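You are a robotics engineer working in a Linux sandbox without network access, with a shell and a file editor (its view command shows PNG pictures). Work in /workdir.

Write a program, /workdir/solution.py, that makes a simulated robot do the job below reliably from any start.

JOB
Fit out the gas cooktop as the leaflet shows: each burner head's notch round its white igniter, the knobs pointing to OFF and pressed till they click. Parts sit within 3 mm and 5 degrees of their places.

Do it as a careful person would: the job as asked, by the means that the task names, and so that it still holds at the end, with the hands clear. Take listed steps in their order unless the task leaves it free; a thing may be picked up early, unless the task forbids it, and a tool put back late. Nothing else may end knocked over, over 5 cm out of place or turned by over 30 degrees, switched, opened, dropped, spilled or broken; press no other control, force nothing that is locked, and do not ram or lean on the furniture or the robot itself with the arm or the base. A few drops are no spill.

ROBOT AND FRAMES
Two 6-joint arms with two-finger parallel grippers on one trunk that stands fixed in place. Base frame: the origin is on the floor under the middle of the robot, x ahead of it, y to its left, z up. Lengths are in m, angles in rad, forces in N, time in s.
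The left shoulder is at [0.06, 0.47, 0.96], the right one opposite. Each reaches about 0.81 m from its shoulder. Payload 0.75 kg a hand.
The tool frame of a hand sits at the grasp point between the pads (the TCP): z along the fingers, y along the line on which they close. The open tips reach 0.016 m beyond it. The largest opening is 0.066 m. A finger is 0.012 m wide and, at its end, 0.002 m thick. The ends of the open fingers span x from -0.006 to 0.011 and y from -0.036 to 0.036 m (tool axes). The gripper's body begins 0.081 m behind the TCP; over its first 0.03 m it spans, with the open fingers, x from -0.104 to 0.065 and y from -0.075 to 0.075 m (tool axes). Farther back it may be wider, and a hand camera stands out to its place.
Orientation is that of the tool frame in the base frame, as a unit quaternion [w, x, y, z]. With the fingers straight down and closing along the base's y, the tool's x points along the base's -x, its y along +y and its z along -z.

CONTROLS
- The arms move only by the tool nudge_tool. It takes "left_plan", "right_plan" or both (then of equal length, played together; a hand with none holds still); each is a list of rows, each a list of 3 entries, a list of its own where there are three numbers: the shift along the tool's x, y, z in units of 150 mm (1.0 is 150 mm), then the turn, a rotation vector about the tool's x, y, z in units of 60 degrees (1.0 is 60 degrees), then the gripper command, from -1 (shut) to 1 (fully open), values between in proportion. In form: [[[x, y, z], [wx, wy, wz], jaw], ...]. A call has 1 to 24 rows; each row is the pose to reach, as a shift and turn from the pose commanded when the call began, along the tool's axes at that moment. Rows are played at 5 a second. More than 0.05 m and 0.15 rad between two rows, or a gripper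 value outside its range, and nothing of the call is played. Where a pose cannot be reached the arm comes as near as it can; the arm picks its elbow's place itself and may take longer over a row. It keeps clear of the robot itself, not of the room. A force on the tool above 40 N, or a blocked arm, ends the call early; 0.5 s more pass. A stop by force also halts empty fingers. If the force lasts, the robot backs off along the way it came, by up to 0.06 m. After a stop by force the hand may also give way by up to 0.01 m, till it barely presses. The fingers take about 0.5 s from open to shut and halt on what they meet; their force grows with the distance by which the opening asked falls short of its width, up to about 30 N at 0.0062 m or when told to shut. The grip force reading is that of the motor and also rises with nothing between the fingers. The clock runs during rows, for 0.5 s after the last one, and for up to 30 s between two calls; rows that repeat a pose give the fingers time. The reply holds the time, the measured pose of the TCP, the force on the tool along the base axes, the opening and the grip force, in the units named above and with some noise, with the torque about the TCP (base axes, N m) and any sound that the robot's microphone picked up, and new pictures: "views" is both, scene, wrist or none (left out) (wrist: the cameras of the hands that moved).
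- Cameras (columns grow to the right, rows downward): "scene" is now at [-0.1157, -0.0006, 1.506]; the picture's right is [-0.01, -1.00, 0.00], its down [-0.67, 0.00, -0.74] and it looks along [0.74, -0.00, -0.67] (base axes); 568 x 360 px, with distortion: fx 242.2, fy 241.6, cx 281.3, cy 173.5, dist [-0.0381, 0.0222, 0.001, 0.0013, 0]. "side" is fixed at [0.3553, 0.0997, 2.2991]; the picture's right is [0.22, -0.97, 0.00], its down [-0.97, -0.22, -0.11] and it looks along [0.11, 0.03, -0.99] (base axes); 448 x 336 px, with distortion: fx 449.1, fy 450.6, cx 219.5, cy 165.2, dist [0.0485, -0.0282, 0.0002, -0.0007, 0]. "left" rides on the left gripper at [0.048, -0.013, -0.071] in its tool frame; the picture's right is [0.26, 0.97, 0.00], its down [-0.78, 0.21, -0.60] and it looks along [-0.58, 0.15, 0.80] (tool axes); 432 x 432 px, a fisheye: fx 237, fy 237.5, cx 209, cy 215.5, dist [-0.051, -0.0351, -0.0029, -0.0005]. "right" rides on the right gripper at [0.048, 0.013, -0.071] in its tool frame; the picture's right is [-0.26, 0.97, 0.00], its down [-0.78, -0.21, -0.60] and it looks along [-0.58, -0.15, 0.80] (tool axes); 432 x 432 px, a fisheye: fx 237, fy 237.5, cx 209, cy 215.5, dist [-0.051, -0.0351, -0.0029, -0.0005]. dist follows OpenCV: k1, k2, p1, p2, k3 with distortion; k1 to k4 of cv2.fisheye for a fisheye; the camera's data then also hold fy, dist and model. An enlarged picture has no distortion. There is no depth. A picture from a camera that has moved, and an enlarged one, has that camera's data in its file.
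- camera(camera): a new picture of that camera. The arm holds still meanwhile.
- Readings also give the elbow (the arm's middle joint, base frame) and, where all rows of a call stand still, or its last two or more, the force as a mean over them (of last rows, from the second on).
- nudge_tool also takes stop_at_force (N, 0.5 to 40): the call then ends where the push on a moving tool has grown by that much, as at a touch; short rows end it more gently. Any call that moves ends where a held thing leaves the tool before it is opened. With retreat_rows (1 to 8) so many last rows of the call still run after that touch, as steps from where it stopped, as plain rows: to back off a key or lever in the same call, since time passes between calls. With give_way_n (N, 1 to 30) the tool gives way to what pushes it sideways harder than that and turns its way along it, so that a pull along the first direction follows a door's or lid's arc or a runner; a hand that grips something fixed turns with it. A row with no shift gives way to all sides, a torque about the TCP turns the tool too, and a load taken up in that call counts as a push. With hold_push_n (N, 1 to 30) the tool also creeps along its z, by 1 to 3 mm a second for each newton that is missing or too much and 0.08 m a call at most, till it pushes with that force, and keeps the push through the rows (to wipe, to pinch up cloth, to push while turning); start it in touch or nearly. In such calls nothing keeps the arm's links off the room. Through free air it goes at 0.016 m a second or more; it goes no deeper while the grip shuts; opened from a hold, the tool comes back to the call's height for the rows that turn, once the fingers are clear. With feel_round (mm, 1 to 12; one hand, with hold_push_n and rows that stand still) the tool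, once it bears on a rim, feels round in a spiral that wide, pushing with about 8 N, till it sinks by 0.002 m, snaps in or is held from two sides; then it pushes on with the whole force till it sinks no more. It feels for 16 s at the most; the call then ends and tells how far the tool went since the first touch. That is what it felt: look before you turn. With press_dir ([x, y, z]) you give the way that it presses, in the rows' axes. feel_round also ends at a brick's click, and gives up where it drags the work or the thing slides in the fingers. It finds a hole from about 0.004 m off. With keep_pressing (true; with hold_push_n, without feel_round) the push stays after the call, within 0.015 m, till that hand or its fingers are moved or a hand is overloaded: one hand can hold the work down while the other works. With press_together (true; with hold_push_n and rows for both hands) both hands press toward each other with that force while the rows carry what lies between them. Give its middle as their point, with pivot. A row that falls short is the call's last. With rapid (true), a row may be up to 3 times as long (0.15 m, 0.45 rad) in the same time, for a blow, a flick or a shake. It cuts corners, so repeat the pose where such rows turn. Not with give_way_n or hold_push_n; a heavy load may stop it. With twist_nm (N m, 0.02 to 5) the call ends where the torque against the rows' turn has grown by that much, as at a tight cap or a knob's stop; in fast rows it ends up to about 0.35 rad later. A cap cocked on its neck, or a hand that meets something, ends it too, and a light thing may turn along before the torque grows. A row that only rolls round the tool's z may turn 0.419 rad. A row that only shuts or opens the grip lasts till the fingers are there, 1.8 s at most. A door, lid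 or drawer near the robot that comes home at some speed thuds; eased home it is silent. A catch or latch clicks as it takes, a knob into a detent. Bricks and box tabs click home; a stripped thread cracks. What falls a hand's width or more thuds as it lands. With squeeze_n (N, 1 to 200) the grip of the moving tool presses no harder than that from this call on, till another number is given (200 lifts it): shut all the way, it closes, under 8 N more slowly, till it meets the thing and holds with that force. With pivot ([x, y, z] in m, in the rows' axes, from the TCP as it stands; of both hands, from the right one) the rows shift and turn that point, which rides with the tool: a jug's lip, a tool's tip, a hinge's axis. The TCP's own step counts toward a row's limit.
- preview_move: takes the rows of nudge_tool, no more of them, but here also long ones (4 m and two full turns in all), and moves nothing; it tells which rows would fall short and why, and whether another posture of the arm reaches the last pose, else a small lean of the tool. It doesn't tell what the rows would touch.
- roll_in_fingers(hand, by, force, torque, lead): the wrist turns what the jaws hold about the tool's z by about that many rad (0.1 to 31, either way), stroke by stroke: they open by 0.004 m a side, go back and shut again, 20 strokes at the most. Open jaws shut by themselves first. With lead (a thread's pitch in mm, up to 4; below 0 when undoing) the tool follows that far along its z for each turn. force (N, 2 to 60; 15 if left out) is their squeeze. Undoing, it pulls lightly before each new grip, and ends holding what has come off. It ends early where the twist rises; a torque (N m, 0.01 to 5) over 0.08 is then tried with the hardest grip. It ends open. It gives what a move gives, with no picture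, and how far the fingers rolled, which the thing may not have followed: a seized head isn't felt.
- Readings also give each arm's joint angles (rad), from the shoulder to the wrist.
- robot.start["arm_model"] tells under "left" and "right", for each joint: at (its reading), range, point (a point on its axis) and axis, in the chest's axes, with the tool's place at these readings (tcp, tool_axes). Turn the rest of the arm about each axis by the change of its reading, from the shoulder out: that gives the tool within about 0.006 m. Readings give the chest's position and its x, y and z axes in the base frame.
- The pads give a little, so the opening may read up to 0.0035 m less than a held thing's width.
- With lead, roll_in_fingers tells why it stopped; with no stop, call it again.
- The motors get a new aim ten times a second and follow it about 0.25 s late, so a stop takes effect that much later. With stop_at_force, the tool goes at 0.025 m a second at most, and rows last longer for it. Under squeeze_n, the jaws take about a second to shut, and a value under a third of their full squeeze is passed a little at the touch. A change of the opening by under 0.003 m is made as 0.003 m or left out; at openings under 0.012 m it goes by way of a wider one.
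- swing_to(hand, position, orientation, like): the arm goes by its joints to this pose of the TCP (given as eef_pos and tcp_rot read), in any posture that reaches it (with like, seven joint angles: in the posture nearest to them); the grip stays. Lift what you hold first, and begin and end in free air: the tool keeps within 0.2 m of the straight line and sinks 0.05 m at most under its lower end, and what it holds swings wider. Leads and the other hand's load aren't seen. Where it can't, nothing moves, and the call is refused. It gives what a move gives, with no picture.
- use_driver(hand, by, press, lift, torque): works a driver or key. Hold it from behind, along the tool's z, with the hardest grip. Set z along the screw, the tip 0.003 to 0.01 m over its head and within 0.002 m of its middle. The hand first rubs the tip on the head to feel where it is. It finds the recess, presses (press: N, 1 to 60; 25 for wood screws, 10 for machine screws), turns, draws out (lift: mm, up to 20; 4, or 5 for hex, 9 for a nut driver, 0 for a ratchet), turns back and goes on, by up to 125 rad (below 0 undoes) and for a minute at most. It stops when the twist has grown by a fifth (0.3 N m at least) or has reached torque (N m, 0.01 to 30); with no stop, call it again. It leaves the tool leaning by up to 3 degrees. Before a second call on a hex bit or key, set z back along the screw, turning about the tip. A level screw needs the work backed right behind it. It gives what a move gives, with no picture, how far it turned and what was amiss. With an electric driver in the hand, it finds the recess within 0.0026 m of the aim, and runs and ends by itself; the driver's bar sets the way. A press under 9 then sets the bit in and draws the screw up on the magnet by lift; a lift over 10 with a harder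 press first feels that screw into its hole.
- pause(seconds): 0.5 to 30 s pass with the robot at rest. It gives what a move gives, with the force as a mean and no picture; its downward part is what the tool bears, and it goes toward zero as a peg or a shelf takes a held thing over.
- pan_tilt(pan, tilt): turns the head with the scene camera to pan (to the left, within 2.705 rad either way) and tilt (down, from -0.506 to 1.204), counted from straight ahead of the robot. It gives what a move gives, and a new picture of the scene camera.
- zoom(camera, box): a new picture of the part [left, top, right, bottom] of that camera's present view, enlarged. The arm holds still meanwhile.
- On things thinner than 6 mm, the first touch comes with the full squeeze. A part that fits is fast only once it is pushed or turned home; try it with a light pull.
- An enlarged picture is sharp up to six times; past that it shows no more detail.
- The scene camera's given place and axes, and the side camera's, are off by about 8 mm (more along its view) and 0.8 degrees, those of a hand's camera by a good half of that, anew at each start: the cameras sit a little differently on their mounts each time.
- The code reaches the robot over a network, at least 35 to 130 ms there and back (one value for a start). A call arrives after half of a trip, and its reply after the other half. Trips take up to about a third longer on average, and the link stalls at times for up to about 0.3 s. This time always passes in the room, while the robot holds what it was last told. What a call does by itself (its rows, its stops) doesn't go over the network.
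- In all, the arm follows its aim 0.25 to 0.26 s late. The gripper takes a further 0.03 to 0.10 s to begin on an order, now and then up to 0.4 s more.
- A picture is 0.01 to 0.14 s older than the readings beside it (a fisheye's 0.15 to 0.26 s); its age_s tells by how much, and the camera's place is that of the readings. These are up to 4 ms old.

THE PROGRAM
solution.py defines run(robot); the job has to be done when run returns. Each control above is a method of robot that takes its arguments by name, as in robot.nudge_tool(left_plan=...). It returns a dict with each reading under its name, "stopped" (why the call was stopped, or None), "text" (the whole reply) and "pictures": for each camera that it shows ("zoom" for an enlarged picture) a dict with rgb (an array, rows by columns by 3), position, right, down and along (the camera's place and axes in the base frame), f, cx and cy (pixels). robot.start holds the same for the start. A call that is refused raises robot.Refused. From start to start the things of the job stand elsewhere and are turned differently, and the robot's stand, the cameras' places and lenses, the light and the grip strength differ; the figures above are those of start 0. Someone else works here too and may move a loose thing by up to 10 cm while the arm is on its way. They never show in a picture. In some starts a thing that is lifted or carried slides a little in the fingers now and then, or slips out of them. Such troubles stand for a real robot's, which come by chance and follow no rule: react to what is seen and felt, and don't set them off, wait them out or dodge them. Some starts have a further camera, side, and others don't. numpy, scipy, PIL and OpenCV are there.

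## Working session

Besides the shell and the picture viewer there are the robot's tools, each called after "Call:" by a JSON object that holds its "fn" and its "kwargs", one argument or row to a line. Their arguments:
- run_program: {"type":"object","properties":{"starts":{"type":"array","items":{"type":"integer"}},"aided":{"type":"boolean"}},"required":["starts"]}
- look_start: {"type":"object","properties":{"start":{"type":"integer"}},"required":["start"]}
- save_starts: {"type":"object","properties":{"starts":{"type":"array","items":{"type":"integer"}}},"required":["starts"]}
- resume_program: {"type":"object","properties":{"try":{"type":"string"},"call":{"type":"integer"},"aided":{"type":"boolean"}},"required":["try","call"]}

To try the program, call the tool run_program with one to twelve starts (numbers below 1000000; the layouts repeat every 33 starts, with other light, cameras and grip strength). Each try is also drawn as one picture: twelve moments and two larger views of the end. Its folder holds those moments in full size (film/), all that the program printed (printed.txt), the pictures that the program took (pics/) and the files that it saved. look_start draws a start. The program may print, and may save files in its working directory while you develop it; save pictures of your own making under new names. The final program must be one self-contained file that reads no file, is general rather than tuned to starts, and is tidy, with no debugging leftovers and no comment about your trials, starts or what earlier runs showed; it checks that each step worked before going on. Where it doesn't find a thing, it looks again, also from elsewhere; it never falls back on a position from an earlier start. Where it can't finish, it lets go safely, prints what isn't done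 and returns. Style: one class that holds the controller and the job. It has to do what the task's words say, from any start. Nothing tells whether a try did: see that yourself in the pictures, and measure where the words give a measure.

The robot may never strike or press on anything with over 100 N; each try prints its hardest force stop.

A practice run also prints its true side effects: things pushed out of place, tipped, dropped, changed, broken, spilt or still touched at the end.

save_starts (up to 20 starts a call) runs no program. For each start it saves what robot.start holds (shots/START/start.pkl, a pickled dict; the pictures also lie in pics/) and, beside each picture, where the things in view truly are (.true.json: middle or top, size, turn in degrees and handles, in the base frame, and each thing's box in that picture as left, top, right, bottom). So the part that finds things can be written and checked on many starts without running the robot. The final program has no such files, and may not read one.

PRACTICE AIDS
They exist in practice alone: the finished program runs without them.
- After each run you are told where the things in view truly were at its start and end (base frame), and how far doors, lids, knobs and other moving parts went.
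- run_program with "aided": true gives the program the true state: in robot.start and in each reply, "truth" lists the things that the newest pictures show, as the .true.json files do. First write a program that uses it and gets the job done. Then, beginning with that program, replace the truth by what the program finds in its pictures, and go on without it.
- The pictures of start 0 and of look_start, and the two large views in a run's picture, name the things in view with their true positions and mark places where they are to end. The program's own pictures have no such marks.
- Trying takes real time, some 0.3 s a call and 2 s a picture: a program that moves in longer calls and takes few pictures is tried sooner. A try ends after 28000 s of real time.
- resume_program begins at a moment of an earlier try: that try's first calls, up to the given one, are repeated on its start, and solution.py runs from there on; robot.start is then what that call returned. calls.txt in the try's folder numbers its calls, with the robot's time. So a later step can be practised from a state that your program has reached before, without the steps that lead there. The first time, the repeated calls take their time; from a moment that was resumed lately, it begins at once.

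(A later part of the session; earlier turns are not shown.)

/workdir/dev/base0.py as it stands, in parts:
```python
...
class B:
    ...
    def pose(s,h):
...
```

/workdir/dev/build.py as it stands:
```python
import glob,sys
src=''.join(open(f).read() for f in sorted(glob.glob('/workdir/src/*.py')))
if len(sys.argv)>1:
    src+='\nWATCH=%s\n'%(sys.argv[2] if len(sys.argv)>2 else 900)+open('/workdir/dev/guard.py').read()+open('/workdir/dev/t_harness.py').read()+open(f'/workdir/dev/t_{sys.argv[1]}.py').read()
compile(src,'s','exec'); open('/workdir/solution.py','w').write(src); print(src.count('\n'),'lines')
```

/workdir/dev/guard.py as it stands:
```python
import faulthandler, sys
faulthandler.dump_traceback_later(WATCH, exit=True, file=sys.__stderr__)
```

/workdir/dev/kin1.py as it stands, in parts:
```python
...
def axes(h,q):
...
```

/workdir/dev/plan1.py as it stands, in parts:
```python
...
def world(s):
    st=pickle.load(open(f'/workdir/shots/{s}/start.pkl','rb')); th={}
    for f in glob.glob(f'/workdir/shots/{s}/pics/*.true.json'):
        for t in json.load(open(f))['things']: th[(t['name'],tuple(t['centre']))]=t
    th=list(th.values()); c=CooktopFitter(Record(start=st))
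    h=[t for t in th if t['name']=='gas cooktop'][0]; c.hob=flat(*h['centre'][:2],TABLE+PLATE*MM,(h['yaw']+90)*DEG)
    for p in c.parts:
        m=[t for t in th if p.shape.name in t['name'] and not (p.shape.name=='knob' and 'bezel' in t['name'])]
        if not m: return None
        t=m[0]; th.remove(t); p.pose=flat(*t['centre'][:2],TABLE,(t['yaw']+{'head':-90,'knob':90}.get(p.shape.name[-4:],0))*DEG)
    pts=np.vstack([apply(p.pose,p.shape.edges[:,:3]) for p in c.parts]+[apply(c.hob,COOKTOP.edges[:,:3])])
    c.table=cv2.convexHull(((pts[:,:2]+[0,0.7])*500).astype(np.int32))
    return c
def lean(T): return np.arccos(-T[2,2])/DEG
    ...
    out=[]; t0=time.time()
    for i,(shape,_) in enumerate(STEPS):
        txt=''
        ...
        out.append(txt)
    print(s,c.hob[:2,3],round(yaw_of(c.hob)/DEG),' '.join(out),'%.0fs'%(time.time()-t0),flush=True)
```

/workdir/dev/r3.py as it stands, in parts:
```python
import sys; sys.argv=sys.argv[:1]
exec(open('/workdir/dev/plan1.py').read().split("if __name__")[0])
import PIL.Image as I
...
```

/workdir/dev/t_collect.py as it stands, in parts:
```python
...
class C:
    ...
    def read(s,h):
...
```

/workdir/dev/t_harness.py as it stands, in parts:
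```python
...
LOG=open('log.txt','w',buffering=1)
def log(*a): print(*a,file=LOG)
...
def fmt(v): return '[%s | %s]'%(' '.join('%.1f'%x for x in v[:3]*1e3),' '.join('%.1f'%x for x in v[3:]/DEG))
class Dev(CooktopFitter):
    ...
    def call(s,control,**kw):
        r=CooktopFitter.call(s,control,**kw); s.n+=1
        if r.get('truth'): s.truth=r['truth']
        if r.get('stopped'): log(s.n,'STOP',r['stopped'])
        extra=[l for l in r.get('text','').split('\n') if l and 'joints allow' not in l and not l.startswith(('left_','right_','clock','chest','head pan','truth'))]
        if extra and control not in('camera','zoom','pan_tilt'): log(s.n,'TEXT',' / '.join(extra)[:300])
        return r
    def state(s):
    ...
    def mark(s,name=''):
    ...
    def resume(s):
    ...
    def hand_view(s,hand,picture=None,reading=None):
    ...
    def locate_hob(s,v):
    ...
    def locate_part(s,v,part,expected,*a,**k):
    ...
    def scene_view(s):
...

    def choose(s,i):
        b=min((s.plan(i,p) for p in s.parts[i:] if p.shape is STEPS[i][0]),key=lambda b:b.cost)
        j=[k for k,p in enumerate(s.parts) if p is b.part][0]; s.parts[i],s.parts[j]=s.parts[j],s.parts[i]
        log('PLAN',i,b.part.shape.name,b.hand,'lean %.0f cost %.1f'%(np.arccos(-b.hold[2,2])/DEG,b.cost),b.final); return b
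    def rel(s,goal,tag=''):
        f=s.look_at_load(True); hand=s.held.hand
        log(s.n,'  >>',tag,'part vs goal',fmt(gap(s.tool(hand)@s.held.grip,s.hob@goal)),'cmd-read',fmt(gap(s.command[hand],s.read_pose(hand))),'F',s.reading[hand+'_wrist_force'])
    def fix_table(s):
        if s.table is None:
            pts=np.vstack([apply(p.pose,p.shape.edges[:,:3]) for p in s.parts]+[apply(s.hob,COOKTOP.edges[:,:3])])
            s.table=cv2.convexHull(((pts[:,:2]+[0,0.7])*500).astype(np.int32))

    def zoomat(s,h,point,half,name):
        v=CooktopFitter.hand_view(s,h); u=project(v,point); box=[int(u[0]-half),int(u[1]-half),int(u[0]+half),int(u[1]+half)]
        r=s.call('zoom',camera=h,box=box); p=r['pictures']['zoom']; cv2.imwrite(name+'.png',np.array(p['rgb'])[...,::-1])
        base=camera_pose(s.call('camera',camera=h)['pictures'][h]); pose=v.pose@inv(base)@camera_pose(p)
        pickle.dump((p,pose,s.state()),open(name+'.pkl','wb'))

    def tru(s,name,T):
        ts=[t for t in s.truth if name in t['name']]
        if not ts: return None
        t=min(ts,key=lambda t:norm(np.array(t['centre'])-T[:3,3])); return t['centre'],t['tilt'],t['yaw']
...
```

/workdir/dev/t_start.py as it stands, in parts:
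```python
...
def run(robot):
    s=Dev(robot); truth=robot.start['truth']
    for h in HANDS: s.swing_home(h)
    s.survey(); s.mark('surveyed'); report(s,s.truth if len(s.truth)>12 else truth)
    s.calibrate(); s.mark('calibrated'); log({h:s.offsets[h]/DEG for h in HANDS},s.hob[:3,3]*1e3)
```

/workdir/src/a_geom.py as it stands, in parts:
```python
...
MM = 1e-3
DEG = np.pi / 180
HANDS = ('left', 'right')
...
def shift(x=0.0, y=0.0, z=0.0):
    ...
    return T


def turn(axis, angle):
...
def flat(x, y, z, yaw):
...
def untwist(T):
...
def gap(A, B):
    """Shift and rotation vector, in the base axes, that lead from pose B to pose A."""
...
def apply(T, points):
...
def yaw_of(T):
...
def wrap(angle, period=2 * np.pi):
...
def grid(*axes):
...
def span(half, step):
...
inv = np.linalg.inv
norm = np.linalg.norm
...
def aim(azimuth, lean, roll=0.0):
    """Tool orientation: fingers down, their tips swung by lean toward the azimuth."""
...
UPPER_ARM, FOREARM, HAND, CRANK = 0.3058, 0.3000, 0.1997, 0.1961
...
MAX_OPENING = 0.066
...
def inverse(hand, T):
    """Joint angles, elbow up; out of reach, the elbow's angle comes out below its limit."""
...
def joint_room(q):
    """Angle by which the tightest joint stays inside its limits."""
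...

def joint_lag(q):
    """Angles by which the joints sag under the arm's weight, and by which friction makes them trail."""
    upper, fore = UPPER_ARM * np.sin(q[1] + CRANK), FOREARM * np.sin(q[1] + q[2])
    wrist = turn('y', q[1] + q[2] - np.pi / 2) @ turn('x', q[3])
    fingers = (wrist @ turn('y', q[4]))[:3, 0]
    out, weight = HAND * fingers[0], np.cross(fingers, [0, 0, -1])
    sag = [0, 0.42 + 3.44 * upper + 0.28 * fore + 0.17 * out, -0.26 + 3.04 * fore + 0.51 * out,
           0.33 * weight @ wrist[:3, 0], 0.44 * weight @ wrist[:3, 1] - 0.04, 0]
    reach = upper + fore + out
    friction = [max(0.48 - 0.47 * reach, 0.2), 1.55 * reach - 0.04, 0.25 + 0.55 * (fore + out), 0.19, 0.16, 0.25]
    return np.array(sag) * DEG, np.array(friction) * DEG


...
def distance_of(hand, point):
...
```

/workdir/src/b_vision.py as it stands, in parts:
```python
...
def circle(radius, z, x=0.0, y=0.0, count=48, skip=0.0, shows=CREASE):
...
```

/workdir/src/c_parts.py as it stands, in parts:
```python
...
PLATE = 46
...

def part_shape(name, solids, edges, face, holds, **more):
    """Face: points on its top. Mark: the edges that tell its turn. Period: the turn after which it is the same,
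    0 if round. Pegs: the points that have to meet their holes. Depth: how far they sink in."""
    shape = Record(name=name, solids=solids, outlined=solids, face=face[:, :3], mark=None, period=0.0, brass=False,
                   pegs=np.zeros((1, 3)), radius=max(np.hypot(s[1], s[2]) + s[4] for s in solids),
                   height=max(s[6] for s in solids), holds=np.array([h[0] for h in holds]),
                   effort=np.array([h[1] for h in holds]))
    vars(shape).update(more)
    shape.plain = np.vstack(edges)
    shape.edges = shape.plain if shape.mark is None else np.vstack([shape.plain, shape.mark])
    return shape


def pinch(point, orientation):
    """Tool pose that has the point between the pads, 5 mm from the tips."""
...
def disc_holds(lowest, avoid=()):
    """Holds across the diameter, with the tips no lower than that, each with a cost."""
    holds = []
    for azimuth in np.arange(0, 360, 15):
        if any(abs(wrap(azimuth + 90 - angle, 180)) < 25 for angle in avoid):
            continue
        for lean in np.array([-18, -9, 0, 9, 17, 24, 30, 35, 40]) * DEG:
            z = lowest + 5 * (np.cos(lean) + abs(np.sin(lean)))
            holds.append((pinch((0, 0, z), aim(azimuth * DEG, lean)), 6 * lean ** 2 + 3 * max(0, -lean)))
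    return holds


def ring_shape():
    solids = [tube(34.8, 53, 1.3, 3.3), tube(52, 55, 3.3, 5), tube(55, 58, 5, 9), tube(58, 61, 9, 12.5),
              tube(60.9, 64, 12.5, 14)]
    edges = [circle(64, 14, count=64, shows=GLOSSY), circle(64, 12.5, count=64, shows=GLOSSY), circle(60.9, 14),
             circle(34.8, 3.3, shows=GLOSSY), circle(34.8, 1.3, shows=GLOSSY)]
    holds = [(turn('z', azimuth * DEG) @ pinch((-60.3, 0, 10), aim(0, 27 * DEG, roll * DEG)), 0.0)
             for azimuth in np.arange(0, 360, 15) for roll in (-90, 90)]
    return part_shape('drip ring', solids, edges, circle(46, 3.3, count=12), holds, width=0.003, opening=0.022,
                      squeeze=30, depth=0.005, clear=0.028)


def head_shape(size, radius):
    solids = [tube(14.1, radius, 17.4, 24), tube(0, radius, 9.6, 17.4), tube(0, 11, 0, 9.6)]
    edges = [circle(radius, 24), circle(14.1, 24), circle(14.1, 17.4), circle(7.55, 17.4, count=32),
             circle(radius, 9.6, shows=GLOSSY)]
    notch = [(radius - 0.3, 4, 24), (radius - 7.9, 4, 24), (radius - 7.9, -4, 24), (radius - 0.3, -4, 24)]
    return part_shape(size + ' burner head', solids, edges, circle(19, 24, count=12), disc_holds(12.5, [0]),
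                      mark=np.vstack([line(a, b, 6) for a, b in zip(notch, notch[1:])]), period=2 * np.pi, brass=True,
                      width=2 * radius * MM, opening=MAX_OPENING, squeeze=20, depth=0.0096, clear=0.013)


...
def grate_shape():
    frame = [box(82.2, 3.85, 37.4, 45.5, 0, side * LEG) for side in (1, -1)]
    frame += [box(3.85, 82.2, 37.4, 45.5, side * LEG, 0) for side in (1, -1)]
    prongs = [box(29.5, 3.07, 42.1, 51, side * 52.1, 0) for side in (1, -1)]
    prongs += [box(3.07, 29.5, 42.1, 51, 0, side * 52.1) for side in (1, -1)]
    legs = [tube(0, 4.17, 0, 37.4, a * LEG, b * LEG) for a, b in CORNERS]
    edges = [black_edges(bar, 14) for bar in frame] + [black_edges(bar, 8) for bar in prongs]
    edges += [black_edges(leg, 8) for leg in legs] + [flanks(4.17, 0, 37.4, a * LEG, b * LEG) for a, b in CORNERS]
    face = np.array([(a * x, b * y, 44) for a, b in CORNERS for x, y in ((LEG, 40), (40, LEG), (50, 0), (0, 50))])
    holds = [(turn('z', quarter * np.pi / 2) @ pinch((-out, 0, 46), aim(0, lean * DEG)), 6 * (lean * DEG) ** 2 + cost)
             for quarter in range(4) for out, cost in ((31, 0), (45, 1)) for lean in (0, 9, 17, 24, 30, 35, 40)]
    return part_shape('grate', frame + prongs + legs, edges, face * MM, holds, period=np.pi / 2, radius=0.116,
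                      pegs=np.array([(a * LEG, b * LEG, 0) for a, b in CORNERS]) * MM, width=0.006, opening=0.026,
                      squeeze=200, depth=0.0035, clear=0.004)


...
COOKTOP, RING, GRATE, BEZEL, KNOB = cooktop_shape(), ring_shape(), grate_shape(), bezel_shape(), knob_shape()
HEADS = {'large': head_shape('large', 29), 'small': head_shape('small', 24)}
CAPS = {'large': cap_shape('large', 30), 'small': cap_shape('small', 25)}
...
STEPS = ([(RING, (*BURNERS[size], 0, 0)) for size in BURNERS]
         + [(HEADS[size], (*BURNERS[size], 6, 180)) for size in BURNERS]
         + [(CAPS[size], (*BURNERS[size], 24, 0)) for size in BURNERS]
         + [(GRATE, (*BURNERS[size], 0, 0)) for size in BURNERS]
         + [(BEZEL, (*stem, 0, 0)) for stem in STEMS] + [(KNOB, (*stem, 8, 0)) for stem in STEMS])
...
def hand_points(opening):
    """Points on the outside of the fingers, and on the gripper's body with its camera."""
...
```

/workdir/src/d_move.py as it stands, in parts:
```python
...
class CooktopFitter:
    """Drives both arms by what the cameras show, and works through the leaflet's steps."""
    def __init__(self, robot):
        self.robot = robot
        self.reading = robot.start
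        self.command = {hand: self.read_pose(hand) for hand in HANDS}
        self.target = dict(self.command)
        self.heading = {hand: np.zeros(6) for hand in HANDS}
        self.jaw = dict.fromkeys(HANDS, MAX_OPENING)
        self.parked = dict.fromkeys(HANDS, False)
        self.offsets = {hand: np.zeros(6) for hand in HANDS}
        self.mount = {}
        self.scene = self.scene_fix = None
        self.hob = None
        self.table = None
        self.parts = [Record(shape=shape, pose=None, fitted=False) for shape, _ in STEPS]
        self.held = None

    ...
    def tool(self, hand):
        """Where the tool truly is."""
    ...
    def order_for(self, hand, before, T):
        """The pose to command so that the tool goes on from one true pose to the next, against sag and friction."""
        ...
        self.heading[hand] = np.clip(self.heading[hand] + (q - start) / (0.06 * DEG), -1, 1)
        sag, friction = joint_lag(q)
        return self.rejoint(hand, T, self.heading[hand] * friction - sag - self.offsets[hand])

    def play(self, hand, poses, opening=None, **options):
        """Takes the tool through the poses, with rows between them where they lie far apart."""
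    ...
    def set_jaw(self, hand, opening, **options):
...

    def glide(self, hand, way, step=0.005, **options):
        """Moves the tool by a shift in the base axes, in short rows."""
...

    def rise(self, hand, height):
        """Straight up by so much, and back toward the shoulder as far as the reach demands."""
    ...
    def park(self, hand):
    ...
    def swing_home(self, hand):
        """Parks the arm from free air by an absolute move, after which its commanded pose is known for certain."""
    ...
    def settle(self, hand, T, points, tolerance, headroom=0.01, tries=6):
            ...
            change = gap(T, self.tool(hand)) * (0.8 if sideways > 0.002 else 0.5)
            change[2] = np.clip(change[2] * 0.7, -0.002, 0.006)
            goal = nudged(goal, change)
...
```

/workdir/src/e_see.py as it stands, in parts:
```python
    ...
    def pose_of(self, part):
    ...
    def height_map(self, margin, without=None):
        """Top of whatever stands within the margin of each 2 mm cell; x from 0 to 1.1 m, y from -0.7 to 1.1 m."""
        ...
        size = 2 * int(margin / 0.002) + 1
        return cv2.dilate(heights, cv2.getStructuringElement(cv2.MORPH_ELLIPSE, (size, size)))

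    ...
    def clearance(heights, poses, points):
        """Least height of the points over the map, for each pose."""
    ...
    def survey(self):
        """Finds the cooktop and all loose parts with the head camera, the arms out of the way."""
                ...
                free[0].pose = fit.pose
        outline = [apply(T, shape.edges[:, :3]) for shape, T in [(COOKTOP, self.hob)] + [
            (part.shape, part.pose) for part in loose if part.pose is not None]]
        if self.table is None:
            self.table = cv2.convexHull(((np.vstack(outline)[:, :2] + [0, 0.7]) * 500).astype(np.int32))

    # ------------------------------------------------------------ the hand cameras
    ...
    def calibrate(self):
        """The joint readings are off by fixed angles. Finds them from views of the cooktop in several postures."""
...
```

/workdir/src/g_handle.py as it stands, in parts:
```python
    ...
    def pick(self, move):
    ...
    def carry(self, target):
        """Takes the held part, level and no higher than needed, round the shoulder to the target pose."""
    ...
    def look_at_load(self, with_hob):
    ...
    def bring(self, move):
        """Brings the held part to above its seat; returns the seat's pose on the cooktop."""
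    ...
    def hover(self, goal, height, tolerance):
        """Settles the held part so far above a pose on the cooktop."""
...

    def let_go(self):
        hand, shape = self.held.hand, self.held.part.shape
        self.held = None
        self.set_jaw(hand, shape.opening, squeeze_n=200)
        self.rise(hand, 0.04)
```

View /workdir/pics/m.png

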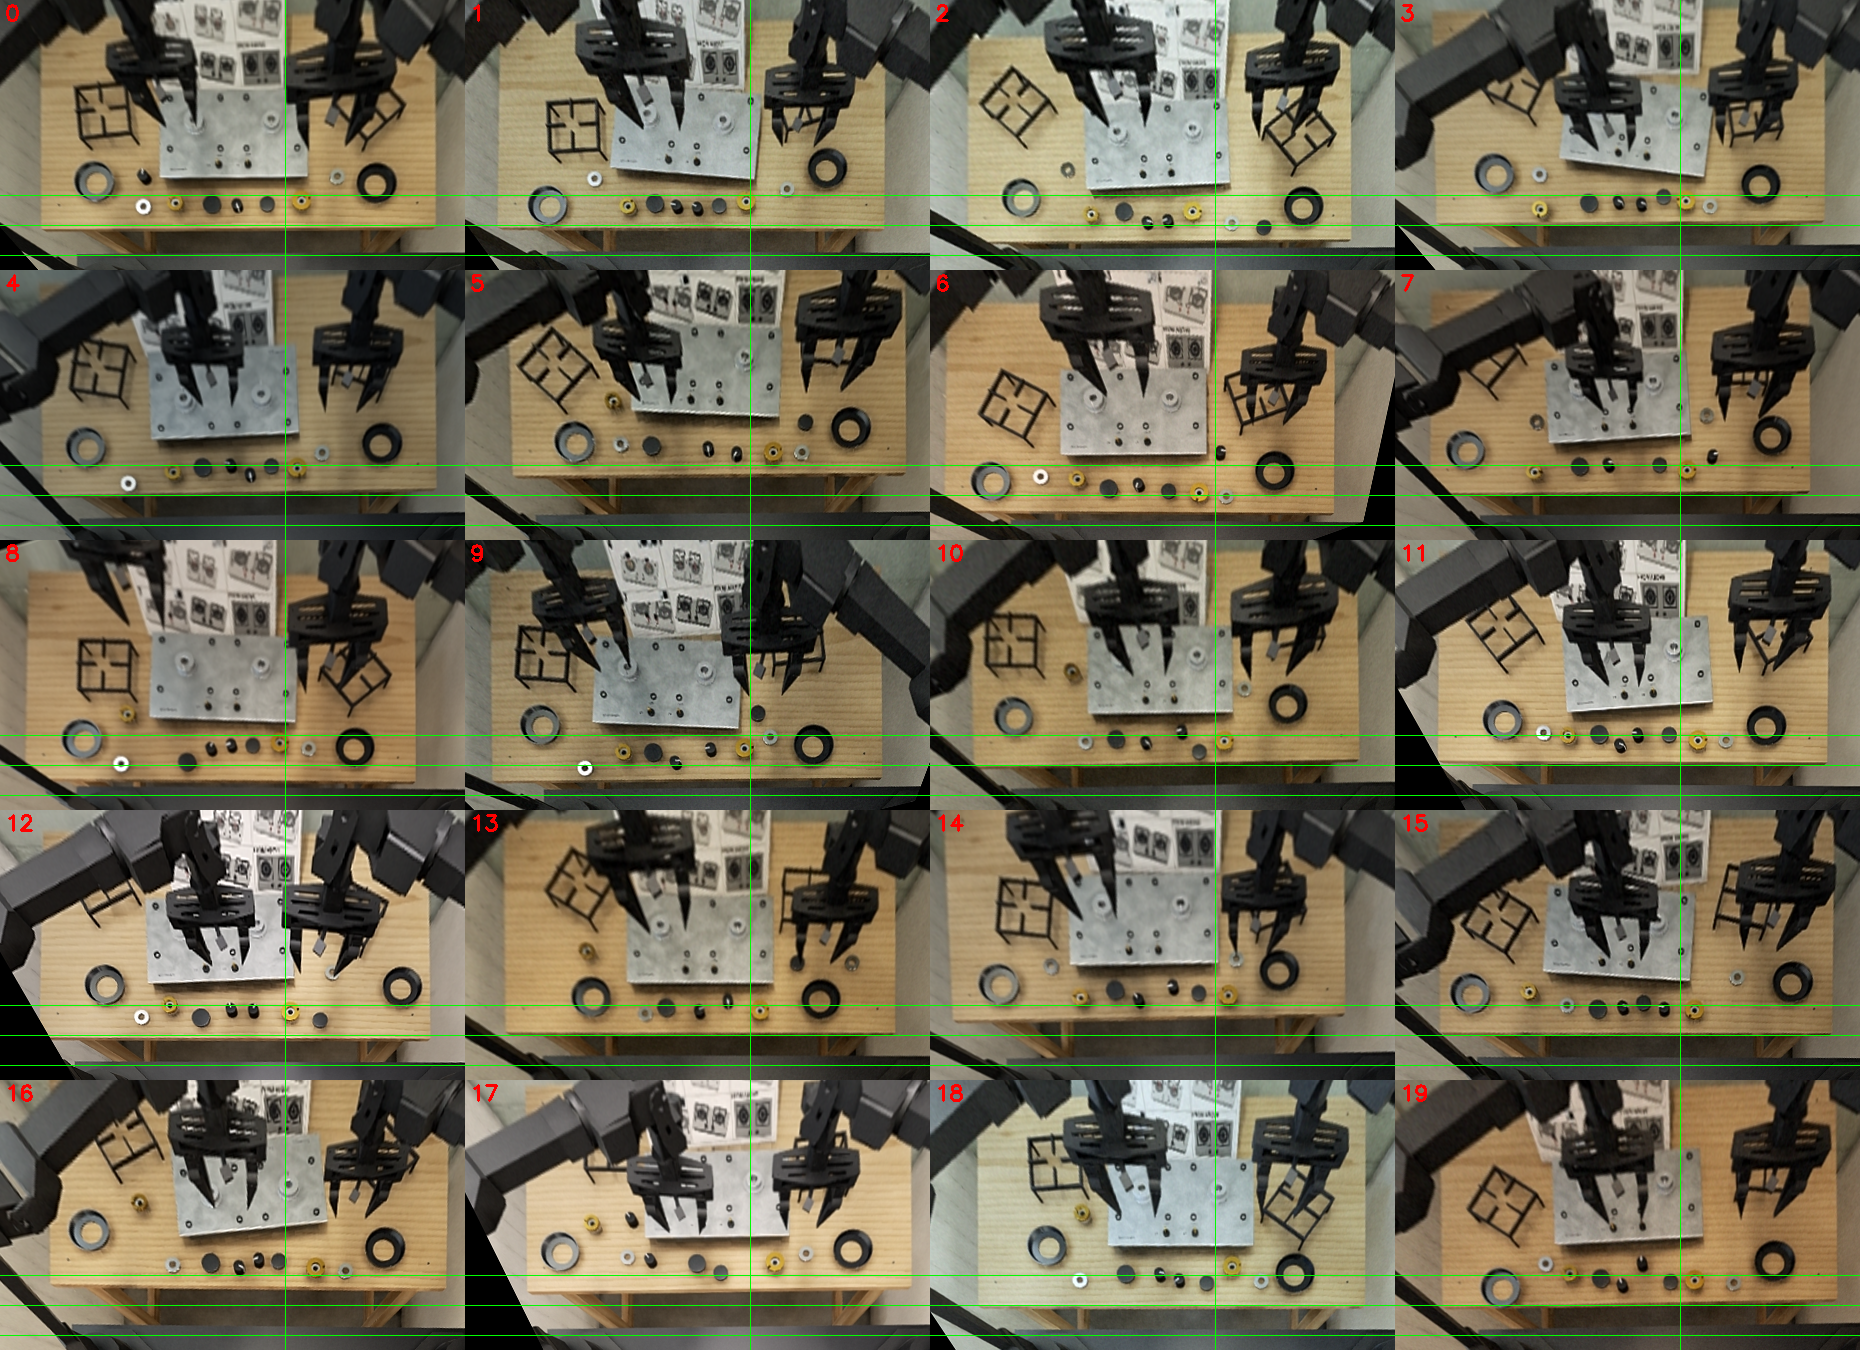

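```bash
cd /workdir && cp -r src dev/src_ctx3 && python3 - <<'E'
import re
def sub(f,a,b,n=1):
    s=open(f).read(); assert a in s,(f,a); open(f,'w').write(s.replace(a,b) if n==0 else s.replace(a,b,n))
# load term
sub('src/a_geom.py','def joint_lag(q):\n    """Angles by which the joints sag under the arm\'s weight, and by which friction makes them trail."""',
 'def joint_lag(q, load):\n    """Angles by which the joints sag under the arm\'s weight and a load (kg), and by which friction makes them trail."""')
sub('src/a_geom.py','    reach = upper + fore + out\n','    reach = upper + fore + out\n    sag += load * np.array([0, 2.9 * reach, 1.6 * (fore + out), 1.6 * weight @ wrist[:3, 0], 1.6 * weight @ wrist[:3, 1], 0])\n')
sub('src/a_geom.py','''    sag = [0, 0.42 + 3.44 * upper + 0.28 * fore + 0.17 * out, -0.26 + 3.04 * fore + 0.51 * out,
           0.33 * weight @ wrist[:3, 0], 0.44 * weight @ wrist[:3, 1] - 0.04, 0]''','''    sag = np.array([0, 0.42 + 3.44 * upper + 0.28 * fore + 0.17 * out, -0.26 + 3.04 * fore + 0.51 * out,
                    0.33 * weight @ wrist[:3, 0], 0.44 * weight @ wrist[:3, 1] - 0.04, 0])''')
sub('src/a_geom.py','return np.array(sag) * DEG','return sag * DEG')
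sub('src/d_move.py','joint_lag(q)','joint_lag(q, self.held.part.shape.weight if self.held and self.held.hand == hand else 0.0)')
sub('src/d_move.py','    def glide(self','''    def relax(self, hand):
        """Takes back whatever the tool presses with, and leaves it where it is."""
        self.target[hand], self.heading[hand] = self.tool(hand), np.zeros(6)
        self.play(hand, [self.target[hand]] * 2)

    def glide(self''')
sub('src/d_move.py','change[2] = np.clip(change[2] * 0.7, -0.002, 0.006)','change[2] = np.clip(change[2] * 0.8, -0.003, 0.008)')
# shapes
sub('src/c_parts.py','def part_shape(','''def underside(solids):
    """Points all over the lower faces of the solids."""
    points = []
    for is_box, x, y, a, b, low, _ in solids / np.r_[1, np.full(6, MM)]:
        if is_box:
            points += [(x + i, y + j, low) for i, j in grid(span(a, min(a, 8)), span(b, min(b, 8)))]
        else:
            points += [p for r in np.linspace(b, a, int((b - a) / 8) + 1) for p in circle(r, low, x, y, 4 + int(r))[:, :3] / MM]
    return np.array(points) * MM


def part_shape(''')
sub('src/c_parts.py',"effort=np.array([h[1] for h in holds]))","effort=np.array([h[1] for h in holds]), sole=underside(solids), weight=0.0)")
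sub('src/c_parts.py','[-18, -9, 0, 9, 17, 24, 30, 35, 40]','[-18, -9, 0, 9, 17, 24, 30, 35, 40, 45, 49]')
sub('src/c_parts.py','''pinch((-60.3, 0, 10), aim(0, 27 * DEG, roll * DEG)), 0.0)
             for azimuth in np.arange(0, 360, 15) for roll in (-90, 90)]''','''pinch((-60.3, 0, 10), aim(0, 27 * DEG, roll * DEG)), 0.0)
             for azimuth in np.arange(0, 360, 15) for roll in (-90, 90)]''')
sub('src/c_parts.py','for lean in (0, 9, 17, 24, 30, 35, 40)]','for lean in (0, 9, 17, 24, 30, 35, 40, 45, 50)]')
sub('src/c_parts.py','((31, 0), (45, 1))','((31, 0), (40, 2))')
sub('src/c_parts.py','squeeze=200, depth=0.0035, clear=0.004)','squeeze=200, depth=0.0035, clear=0.004, weight=0.5)')
sub('src/c_parts.py',"width=2 * radius * MM, opening=MAX_OPENING, squeeze=20,","pegs=np.array([(0, 0, 0), (radius - 4, 0, 10)]) * MM, width=2 * radius * MM,\n                      opening=MAX_OPENING, squeeze=20,")
sub('src/c_parts.py',"head_shape('large', 29), 'small': head_shape('small', 24)","head_shape('large', 29.4), 'small': head_shape('small', 24.4)")
sub('src/e_see.py','''        outline = [apply(T, shape.edges[:, :3]) for shape, T in [(COOKTOP, self.hob)] + [
            (part.shape, part.pose) for part in loose if part.pose is not None]]
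        if self.table is None:
            self.table = cv2.convexHull(((np.vstack(outline)[:, :2] + [0, 0.7]) * 500).astype(np.int32))
''','''        self.pair_up()

    def pair_up(self):
        """Of two like parts, the one farther left is for the place farther left. The table reaches at least as far
        as the things on it."""
        for a, b in zip(self.parts[::2], self.parts[1::2]):
            if a.shape is b.shape and not (a.fitted or b.fitted or a.pose is None or b.pose is None):
                if (a.pose[1, 3] > b.pose[1, 3]) != (self.hob[0, 0] > 0):
                    a.pose, b.pose = b.pose, a.pose
        outline = [apply(self.pose_of(part), part.shape.sole) for part in self.parts if part.pose is not None]
        outline = np.vstack(outline + [apply(self.hob, COOKTOP.edges[:, :3])])[:, :2]
        outline = outline if self.table is None else np.vstack([outline, self.table])
        self.table = np.array([outline.min(0), outline.max(0)])
''')
sub('src/d_move.py',"[Record(shape=shape, pose=None, fitted=False) for shape, _ in STEPS]","[Record(shape=shape, place=flat(x * MM, y * MM, z * MM, yaw * DEG), pose=None, fitted=False)\n                      for shape, (x, y, z, yaw) in STEPS]")
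E
cat > src/f_plan.py <<'E'

    # ------------------------------------------------------------ planning

    def goal_poses(self, part):
        """The poses in which a part is in its place."""
        return self.hob @ part.place @ turn('z', np.arange(0, 6.28, part.shape.period or 15 * DEG))

    def rate(self, hand, shape, poses, maps, wanted=slice(None), seating=False):
        """Cost of each hold on a part at each of the poses; infinite where the arm falls short or would touch."""
        tools = poses[:, None] @ shape.holds[wanted]
        q = inverse(hand, np.array([tools, shift(z=shape.clear + 0.02) @ tools]))
        room = joint_room(q).min(0)
        usable = (room > 0) & (tools[..., 1, 3] - HAND * tools[..., 1, 2] > -0.47)
        fingers, body = hand_points(shape.opening)
        fingers = fingers[fingers[:, 2] < (0.01 if seating else 0.02)]
        tight = [self.clearance(heights, tools[usable], points) for heights, points in zip(maps, (fingers, body, fingers))]
        cost = np.full(room.shape, np.inf)
        cost[usable] = (0.25 / (room[usable] + 0.06) + 0.6 * q[0][usable][:, 3] ** 2 + 0.05 * q[0][usable][:, 5] ** 2
                        + np.where((tight[0] > -0.0005) & (tight[1] > 0.008), 0, np.inf)
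                        + 1.5 * (tight[2] < -0.0005) + 1.0 * (tight[1] < 0.02))
        full = np.full((len(poses), len(shape.holds)), np.inf)
        full[:, wanted] = cost + shape.effort[wanted] / 2
        return full

    def maps_without(self, part):
        return [self.height_map(margin, part) for margin in (0.003, 0.01, 0.009)]

    def free_spots(self, part, heights):
        """Poses in which a part can be put down, in groups that differ only in their turn; those that both arms
        reach best come first."""
        shape, plate = part.shape, self.hob[2, 3]
        spots = grid(np.arange(0.3, 0.85, 0.01), np.arange(-0.4, 0.7, 0.01))
        spots = np.vstack([part.pose[:2, 3], spots[np.argsort(np.maximum(*(distance_of(h, spots) for h in HANDS)))]])
        local = np.abs(apply(inv(self.hob), np.c_[spots, np.zeros(len(spots))])[:, :2])
        on_plate = (local < np.array([0.135, 0.23]) - 0.6 * shape.radius).all(1) & (shape is RING)
        yaws = yaw_of(part.pose) + np.arange(0, 360, 15) * DEG
        feet, groups = shape.pegs * 1.1 if shape is GRATE else 0.8 * shape.sole, []
        for spot, raised in zip(spots, on_plate):
            if len(groups) == 24:
                break
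            if any(norm(spot - group[0, :2, 3]) < 0.018 for group in groups):
                continue
            poses = flat(*spot, plate if raised else plate - PLATE * MM, yaws if shape is GRATE else yaws[:1])
            ends = apply(poses, feet)[..., :2]
            good = ((ends > self.table[0]) & (ends < self.table[1])).all((1, 2))
            good &= self.clearance(heights, poses, shape.sole) > -0.001
            if good.any():
                groups.append(poses[good] if shape is GRATE else poses[0] @ turn('z', yaws - yaws[0]))
        return groups

    def plan(self, part):
        """The cheapest way to bring a part to its place: at once, or by way of a spot where it is taken anew."""
        shape, goals, maps = part.shape, self.goal_poses(part), self.maps_without(part)
        take = {hand: self.rate(hand, shape, part.pose[None], maps)[0] for hand in HANDS}
        give = {hand: 1.5 * self.rate(hand, shape, goals, maps, seating=True) for hand in HANDS}
        moves = []

        def consider(hand, poses, costs, final):
            where, hold = np.unravel_index(np.argmin(costs), costs.shape)
            moves.append(Record(cost=costs[where, hold], part=part, hand=hand, hold=shape.holds[hold],
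                                target=poses[where], final=final))

        for hand in HANDS:
            consider(hand, goals, take[hand] + give[hand], True)
        if min(move.cost for move in moves) > min(give[hand].min() for hand in HANDS) + 6:
            onward = {hand: give[hand].min(0) for hand in HANDS}
            for poses in self.free_spots(part, maps[2]):
                there = {hand: self.rate(hand, shape, poses, maps, np.isfinite(take[hand]) | np.isfinite(onward[hand]))
                         for hand in HANDS}
                rest = np.min([(there[hand] + onward[hand]).min(1) for hand in HANDS], 0)[:, None]
                for hand in HANDS:
                    consider(hand, poses, 0.6 * (take[hand] + there[hand]) + rest + 3, False)
        return min(moves, key=lambda move: move.cost)

    def next_part(self):
        """The leaflet's first part that is not yet fitted; of a pair, the one whose place is harder to reach."""
        for pair in zip(self.parts[::2], self.parts[1::2]):
            left_over = [part for part in pair if not part.fitted]
            if left_over:
                return max(left_over, key=lambda part: distance_of('left', (self.hob @ part.place)[:3, 3]))
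        return None
E
python3 - <<'E'
s=open('/workdir/dev/plan1.py').read()
a=s.index("    pts=np.vstack"); b=s.index("    return c")
s=s[:a]+"    c.pair_up()\n"+s[b:]
a=s.index("    for i,(shape,_)"); b=s.index("    print(s,c.hob")
s=s[:a]+'''    for i in range(12):
        txt=''; p=c.next_part()
        for leg in range(3):
            b=c.plan(p)
            if np.isinf(b.cost): txt+='X'; b.target=c.goal_poses(p)[0]; b.final=True
            else: txt+='%s%.0f/%.0f'%(b.hand[0].upper(),lean(b.hold),b.cost)+('' if b.final else '^>' if b.target[2,3]>0.76 else '>')
            p.pose=b.target
            if b.final: break
        p.fitted=True; p.pose=inv(c.hob)@b.target
        out.append(txt)
'''+s[b:]
open('/workdir/dev/plan1.py','w').write(s)
E
(timeout 500 python3 dev/plan1.py 0 1 2 3 4 5 6 7 8 9 > /tmp/p1 2>&1 &  timeout 500 python3 dev/plan1.py 10 11 12 13 14 15 16 17 18 19 > /tmp/p2 2>&1; wait); cat /tmp/p1 /tmp/p2
```

```text
0 [0.57 0.16] 0 R27/3 L27/2 L30/6 L9/4 L30/5 L9/2 X L9/1 R9/5>L9/2 L0/2 L0/2 L0/1 2s
1 [0.58 0.21] -5 R27/6^>L27/2 L27/2 L24/4 L9/2 L24/4 L9/2 R24/9>L24/4 L9/1 L35/6 L0/1 L0/1 L0/1 1s
2 [0.54 0.2 ] 2 R27/6 L27/2 L17/4 L0/1 L24/4 L0/2 R0/7>L24/4 L17/3 L9/2 L0/1 L0/1 L0/1 1s
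3 [0.58 0.13] -8 R27/2 L27/2 L35/8 L17/2 L35/6 L17/2 R9/13>R45/9 L24/3 L24/3 L0/1 L9/2 L0/1 1s
4 [0.58 0.19] -179 R27/3 L27/2 R0/7>L17/3 L0/2 L17/3 L9/1 R24/11>L30/6 L9/2 X X X L35/7 1s
5 [0.65 0.11] -3 X L27/2 X R0/8>L24/4 X L24/4 X L17/3 R9/7>L17/3 L9/2 L9/7>L17/3 L9/2 2s
6 [0.55 0.27] 1 L27/3 L27/2 L9/3 L0/1 L9/2 L0/2 R17/7>L9/2 L0/1 L0/2 L0/1 L9/3 L0/1 1s
7 [0.58 0.2 ] 3 R27/6^>L27/2 L27/2 L30/6 L9/3 L30/5 L9/2 R30/12>L35/6 L30/5 R17/6>L9/1 L0/1 L30/5 L0/1 2s
8 [0.55 0.19] -1 R27/5 L27/2 L24/4 L0/2 L24/3 L9/2 R0/8>L24/4 L0/1 L17/3 L0/2 L0/1 L0/1 1s
9 [0.53 0.26] -3 L27/4 L27/2 L9/2 L0/2 L17/3 L0/2 R24/7>L9/2 L9/1 L17/3 L9/2 L0/1 L0/1 1s
10 [0.57 0.17] -1 R27/3 L27/2 L30/7 L9/3 L30/5 L9/2 R24/13>L40/8 L9/2 R17/6>L9/1 L0/1 L9/2 L0/1 2s
11 [0.58 0.13] 4 R27/3 L27/2 L0/11>L40/7 L9/4 L40/7 L9/2 R17/19>R50/15 L17/2 R35/6 L0/2 L9/2 L0/1 2s
12 [0.59 0.2 ] 2 R27/6^>L27/2 L27/2 L30/6 L9/3 L30/5 L9/2 R24/11>L35/6 X R9/5>L9/1 L0/2 L9/1 L0/1 2s
13 [0.57 0.15] 0 R27/3 L27/2 L30/6 L9/3 R9/9>L30/5 L9/2 R30/21>L50/15 L30/5 R9/5>L9/2 L0/1 L0/2 L0/1 3s
14 [0.62 0.21] 0 R27/6^>L27/2 L27/2 L35/6 L17/4 L35/6 L9/2 R24/12>L40/8 L9/2 R17/6>L9/2 L0/1 L9/2 L0/1 2s
15 [0.59 0.2 ] -4 R27/5^>L27/2 L27/2 L30/5 L9/2 L24/4 L9/2 R35/12>L30/5 L9/2 R9/5>L9/2 L0/1 L0/1 L0/1 2s
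16 [0.63 0.1 ] -174 R27/2 L27/2 R40/8 L9/2 L49/10 L9/2 R40/8 X X X X X 1s
17 [0.62 0.1 ] 0 R27/4 L27/2 L9/16>R49/13 L30/4 R49/12 L17/3 X L35/6 R35/7 L9/2 L17/3 L9/2 1s
18 [0.6  0.12] 0 R27/3 L27/2 L9/14>L49/10 R0/6>L17/2 L49/10 L17/2 X L17/3 L35/6 L0/2 L9/2 L0/1 1s
19 [0.6  0.18] 2 R27/6^>L27/2 L27/2 L35/8 L9/4 L35/7 L9/2 R24/12>L40/7 L9/2 L35/7 L0/1 L9/2 L0/1 1s
```

```bash
cd /workdir && python3 - <<'E'
def sub(f,a,b,n=1):
    s=open(f).read(); assert a in s,(f,a); open(f,'w').write(s.replace(a,b) if n==0 else s.replace(a,b,n))
s=open('src/f_plan.py').read()
a=s.index("        local = np.abs("); b=s.index("        return groups")
s=s[:a]+'''        yaws = yaw_of(part.pose) + np.arange(0, 360, 15) * DEG
        feet, groups = shape.pegs * 1.1 if shape is GRATE else circle(0.7 * shape.radius / MM, 0, count=12)[:, :3], []
        for spot in spots:
            if len(groups) == 30:
                break
            if any(norm(spot - group[0, :2, 3]) < 0.018 for group in groups):
                continue
            poses = flat(*spot, plate, yaws if shape is GRATE else yaws[:1])
            ends = apply(poses, feet)
            raised = (np.abs(apply(inv(self.hob), ends)[..., :2]) < [0.135, 0.23]).all((1, 2)) & (shape.radius > 0.05)
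            poses[~raised, 2, 3] -= PLATE * MM
            good = ((ends[..., :2] > self.table[0]) & (ends[..., :2] < self.table[1])).all((1, 2))
            good &= self.clearance(heights, poses, shape.sole) > -0.001
            if good.any():
                groups.append(poses[good] if shape is GRATE else poses[0] @ turn('z', yaws - yaws[0]))
'''+s[b:]
open('src/f_plan.py','w').write(s)
sub('src/c_parts.py','"""Points all over the lower faces of the solids."""','"""Points all over the lower faces of the solids, with some room under those that bear nothing."""')
sub('src/c_parts.py','        if is_box:\n            points +=','        low = max(low - 4, 0)\n        if is_box:\n            points +=')
E
cat >> src/g_handle.py <<'E'

    def lower(self, target, beyond):
        """Takes the held part straight down, so far past the height of the target pose."""
        hand = self.held.hand
        height = (self.tool(hand) @ self.held.grip)[2, 3] - target[2, 3]
        return self.glide(hand, np.array([0, 0, -height - beyond]), 0.004)

    def put_down(self, move):
        self.rise(move.hand, 0.02)
        self.look_at_load(False)
        above = shift(z=0.012) @ move.target
        self.carry(shift(z=0.015) @ above)
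        self.look_at_load(False)
        self.hover(inv(self.hob) @ above, 0.0, 0.002)
        self.lower(move.target, 0.001)
        self.let_go(move.target)

    def press_home(self, hand):
        """Presses down in short steps until the knob clicks."""
        for _ in range(7):
            if self.glide(hand, np.array([0, 0, -0.003])).get('heard') == 'snap':
                return True
        return False

    def seat(self, move):
        hand, part, shape = move.hand, move.part, move.part.shape
        goal = self.bring(move)
        toward = self.target[hand][:3, 2] * [1, 1, 0]
        hook = 0.0035 * toward / norm(toward) if shape is RING else np.zeros(3)
        self.hover(inv(self.hob) @ shift(*-hook) @ self.hob @ goal, shape.depth + 0.004, 0.0007)
        reply = self.lower(self.hob @ goal, 0.001)
        if shape is RING:
            self.glide(hand, 1.6 * hook, 0.002)
        clicked = shape is KNOB and (reply.get('heard') == 'snap' or self.press_home(hand))
        self.let_go(self.hob @ goal)
        error = self.inspect(hand, part, goal)
        part.fitted, part.pose = True, goal
        return error, clicked

    def inspect(self, hand, part, goal):
        """Shift and turn by which a part misses its pose on the cooktop, as the hand's camera shows it."""
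        view = self.hand_view(hand)
        view.in_hand = [(part.shape.solids, self.hob @ goal)]
        hob = self.locate_hob(view).pose
        fit = self.locate_part(view, part, hob @ goal, 0.006, 0.1)
        return untwist(inv(hob @ goal) @ fit.pose)
E
python3 - <<'E'
def sub(f,a,b,n=1):
    s=open(f).read(); assert a in s,(f,a); open(f,'w').write(s.replace(a,b) if n==0 else s.replace(a,b,n))
sub('/workdir/src/g_handle.py','''    def let_go(self):
        hand, shape = self.held.hand, self.held.part.shape
        self.held = None
        self.set_jaw(hand, shape.opening, squeeze_n=200)
        self.rise(hand, 0.04)
''','''    def let_go(self, pose):
        hand, part = self.held.hand, self.held.part
        self.relax(hand)
        self.held, part.pose = None, pose
        self.set_jaw(hand, part.shape.opening, squeeze_n=200)
        self.rise(hand, 0.035)
        self.set_jaw(hand, part.shape.opening)
''')
E
(timeout 500 python3 dev/plan1.py 0 1 2 3 4 5 6 7 8 9 > /tmp/p1 2>&1 &  timeout 500 python3 dev/plan1.py 10 11 12 13 14 15 16 17 18 19 > /tmp/p2 2>&1; wait); cat /tmp/p1 /tmp/p2; python3 -c "
import pickle
d=pickle.load(open('/workdir/runs/022_start0/state_44.pkl','rb')); print(d['truth'][:2]); print(d['reading'].keys())"; tail -5 runs/023_start0/log.txt; cat runs/023_start0/calls.txt | tail -12
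```

```text
0 [0.57 0.16] 0 R27/3 L27/2 L30/6 L9/4 L30/5 L9/2 R35/11^>L30/5 L9/1 R9/5>L9/2 L0/2 L0/2 L0/1 2s
1 [0.58 0.21] -5 R27/6^>L27/2 L27/2 L24/4 L9/2 L24/4 L9/2 R24/9>L24/4 L9/1 L35/6 L0/1 L0/1 L0/1 1s
2 [0.54 0.2 ] 2 R27/6 L27/2 L17/4 L0/1 L24/4 L0/2 R0/7>L24/4 L17/3 L9/2 L0/1 L0/1 L0/1 1s
3 [0.58 0.13] -8 R27/2 L27/2 L35/8 L17/2 L35/6 L17/2 R24/11^>L35/6 L24/3 L24/3 L0/1 L9/2 L0/1 1s
4 [0.58 0.19] -179 R27/3 L27/2 R0/7>L17/3 L0/2 L17/3 L9/1 R45/10^>L17/3 L9/2 X X X L35/7 1s
5 [0.65 0.11] -3 X L27/2 X R0/8>L24/4 X L24/4 X L17/3 R9/7>L17/3 L9/2 L9/7>L17/3 L9/2 2s
6 [0.55 0.27] 1 L27/3 L27/2 L9/3 L0/1 L9/2 L0/2 R17/7>L9/2 L0/1 L0/2 L0/1 L9/3 L0/1 1s
7 [0.58 0.2 ] 3 R27/6^>L27/2 L27/2 L30/6 L9/3 L30/5 L9/2 R30/12>L35/6 L30/5 R17/6>L9/1 L0/1 L30/5 L0/1 2s
8 [0.55 0.19] -1 R27/5 L27/2 L24/4 L0/2 L24/3 L9/2 R0/8>L24/4 L0/1 L17/3 L0/2 L0/1 L0/1 1s
9 [0.53 0.26] -3 L27/4 L27/2 L9/2 L0/2 L17/3 L0/2 R24/7>L9/2 L9/1 L17/3 L9/2 L0/1 L0/1 1s
10 [0.57 0.17] -1 R27/3 L27/2 L30/7 L9/3 L30/5 L9/2 R35/10^>L30/5 L9/2 R17/6>L9/1 L0/1 L9/2 L0/1 2s
11 [0.58 0.13] 4 R27/3 L27/2 L0/11>L40/7 L9/4 L40/7 L9/2 R35/18^>L50/13 L17/2 R35/6 L0/2 L9/2 L0/1 1s
12 [0.59 0.2 ] 2 R27/6^>L27/2 L27/2 L30/6 L9/3 L30/5 L9/2 R24/11>L35/6 X R9/5>L9/1 L0/2 L9/1 L0/1 2s
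13 [0.57 0.15] 0 R27/3 L27/2 L30/6 L9/3 R9/9>L30/5 L9/2 R35/11^>L30/5 L30/5 R9/5>L9/2 L0/1 L0/2 L0/1 3s
14 [0.62 0.21] 0 R27/6^>L27/2 L27/2 L35/6 L17/4 L35/6 L9/2 R24/12>L40/8 L9/2 R17/6>L9/2 L0/1 L9/2 L0/1 2s
15 [0.59 0.2 ] -4 R27/6^>L27/2 L27/2 L30/5 L9/2 L24/4 L9/2 R45/11^>L24/3 L9/2 R9/5>L9/2 L0/1 L0/1 L0/1 2s
16 [0.63 0.1 ] -174 R27/2 L27/2 R40/8 L9/2 L49/10 L9/2 R40/8 X X X X X 1s
17 [0.62 0.1 ] 0 R27/4 L27/2 L9/16>R49/12 L30/4 R49/12 L17/3 X L35/6 R35/7 L9/2 L17/3 L9/2 1s
18 [0.6  0.12] 0 R27/3 L27/2 L9/14>L49/10 R0/6>L17/2 L49/10 L17/2 X L17/3 L35/6 L0/2 L9/2 L0/1 1s
19 [0.6  0.18] 2 R27/6^>L27/2 L27/2 L35/8 L9/4 L35/7 L9/2 R24/12>L40/7 L9/2 L35/7 L0/1 L9/2 L0/1 1s
[{'name': 'gas cooktop', 'centre': [0.57, 0.16, 0.777], 'size': [0.46, 0.27, 0.074], 'yaw': -90.0, 'tilt': 0, 'foot_top_z': [0.74, 0.813]}, {'name': 'drip ring', 'centre': [0.6, 0.279, 0.83], 'size': [0.128, 0.128, 0.014], 'yaw': -105.0, 'tilt': 1, 'foot_top_z': [0.822, 0.838]}]
dict_keys(['stopped', 'text', 'clock', 'left_eef_pos', 'left_tcp_rot', 'left_wrist_force', 'left_moment', 'left_opening', 'left_finger_force', 'left_joint angles', 'left_elbow', 'right_eef_pos', 'right_tcp_rot', 'right_wrist_force', 'right_moment', 'right_opening', 'right_finger_force', 'right_joint angles', 'right_elbow', "left joints allow a turn about the tool's z of", 'chest position', 'chest axes', 'head pan, tilt', 'truth'])
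7 [4.5 -1.1 -8.0 | -0.6 -0.9 0.5] F [-5.1, 3.8, 21.5] []
8 [4.7 -1.1 -8.0 | -0.6 -0.9 0.5] F [-6.6, 4.6, 25.4] []
170  held [-0.8 0.4 -5.5 | 0.0 -4.2 0.7] sup 0.82 32 tilt 5.3 op 0.0345
([0.47, 0.205, 0.807], 0, -90.0)
171 TEXT heard: pop
162 249.8 s nudge_tool
163 250.6 s nudge_tool
164 250.7 s camera
165 251.5 s nudge_tool
166 252.3 s nudge_tool
167 252.3 s camera
168 253.2 s nudge_tool
169 253.9 s nudge_tool
170 254.0 s camera
171 255.4 s nudge_tool
172 256.5 s nudge_tool
173 258.1 s nudge_tool
```

```bash
cd /workdir && python3 - <<'E'
s=open('dev/t_harness.py').read()
a=s.index("    def choose(s,i)"); b=s.index("    def rel(")
s=s[:a]+s[b:]
a=s.index("    def fix_table(s)"); b=s.index("    def zoomat")
s=s[:a]+s[b:]
a=s.index("    def tru(s")
s=s[:a]+'''    known={}
    def true_error(s,part):
        """Truth: the part against its place, in the cooktop's axes."""
        if not s.truth: return None
        hob=s.known.get('hob'); name=part.shape.name
        ts=[t for t in s.truth if name in t['name'] and not (name=='knob' and 'bezel' in t['name'])]
        if not ts or not hob: return None
        H=flat(*hob['centre'][:2],0.786,(hob['yaw']+90)*DEG); G=H@part.place
        t=min(ts,key=lambda t:norm(np.array(t['centre'])-G[:3,3])); e=(np.array(t['centre'])-G[:3,3]-[0,0,t['size'][2]/2])@H[:3,:3]
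        dy=wrap((t['yaw']-hob['yaw'])*DEG,part.shape.period)/DEG if part.shape.period else 0
        return '(%.1f %.1f %.1f tilt %s yaw %.0f)'%(*(e*1e3),t['tilt'],dy)
    def plan(s,part):
        b=CooktopFitter.plan(s,part)
        log('PLAN',[i for i,p in enumerate(s.parts) if p is part][0],part.shape.name,b.hand,'lean %.0f cost %.1f'%(np.arccos(-b.hold[2,2])/DEG,b.cost),'final' if b.final else 'stage %s'%(b.target[:3,3]*1e3)); return b
    def inspect(s,hand,part,goal):
        e=CooktopFitter.inspect(s,hand,part,goal); log(s.n,'INSPECT',part.shape.name,fmt(e),'TRUE',s.true_error(part)); return e
    def lower(s,target,beyond):
        h=s.held.hand; a=gap(s.tool(h)@s.held.grip,target); r=CooktopFitter.lower(s,target,beyond)
        log(s.n,' lower',fmt(a),'->',fmt(gap(s.tool(h)@s.held.grip,target)),'F',r[h+'_wrist_force']); return r
    def relax(s,h):
        a=s.tool(h); F=s.reading[h+'_wrist_force']; CooktopFitter.relax(s,h); log(s.n,' relax',F,'->',s.reading[h+'_wrist_force'],fmt(gap(s.tool(h),a)))
'''
s=s.replace("        if r.get('truth'): s.truth=r['truth']\n","""        if r.get('truth'):
            s.truth=r['truth']
            for t in s.truth:
                if t['name']=='gas cooktop': s.known={'hob':t}
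""")
open('dev/t_harness.py','w').write(s)
E
cat > dev/t_b.py <<'E'
def run(robot):
    s=Dev(robot)
    try:
        if not s.resume():
            for h in HANDS: s.swing_home(h)
            s.survey(); s.calibrate(); s.mark('calibrated')
        for k in range(24):
            p=s.next_part()
            if p is None: break
            if p.pose is None: print('missing',p.shape.name); break
            m=s.plan(p)
            if np.isinf(m.cost): print('no plan',p.shape.name); p.fitted=True; p.pose=inv(s.hob)@p.pose; continue
            s.pick(m)
            if m.final: log('clicked',s.seat(m)[1])
            else: s.put_down(m)
            s.mark(p.shape.name)
        for h in HANDS: s.park(h)
        s.scene_view()
        log('END',[s.true_error(p) for p in s.parts])
    except Exception as e: traceback.print_exc(file=LOG); print('EXC',repr(e)[:100])
E
python3 dev/build.py b 2400
```

```text
1304 lines
```

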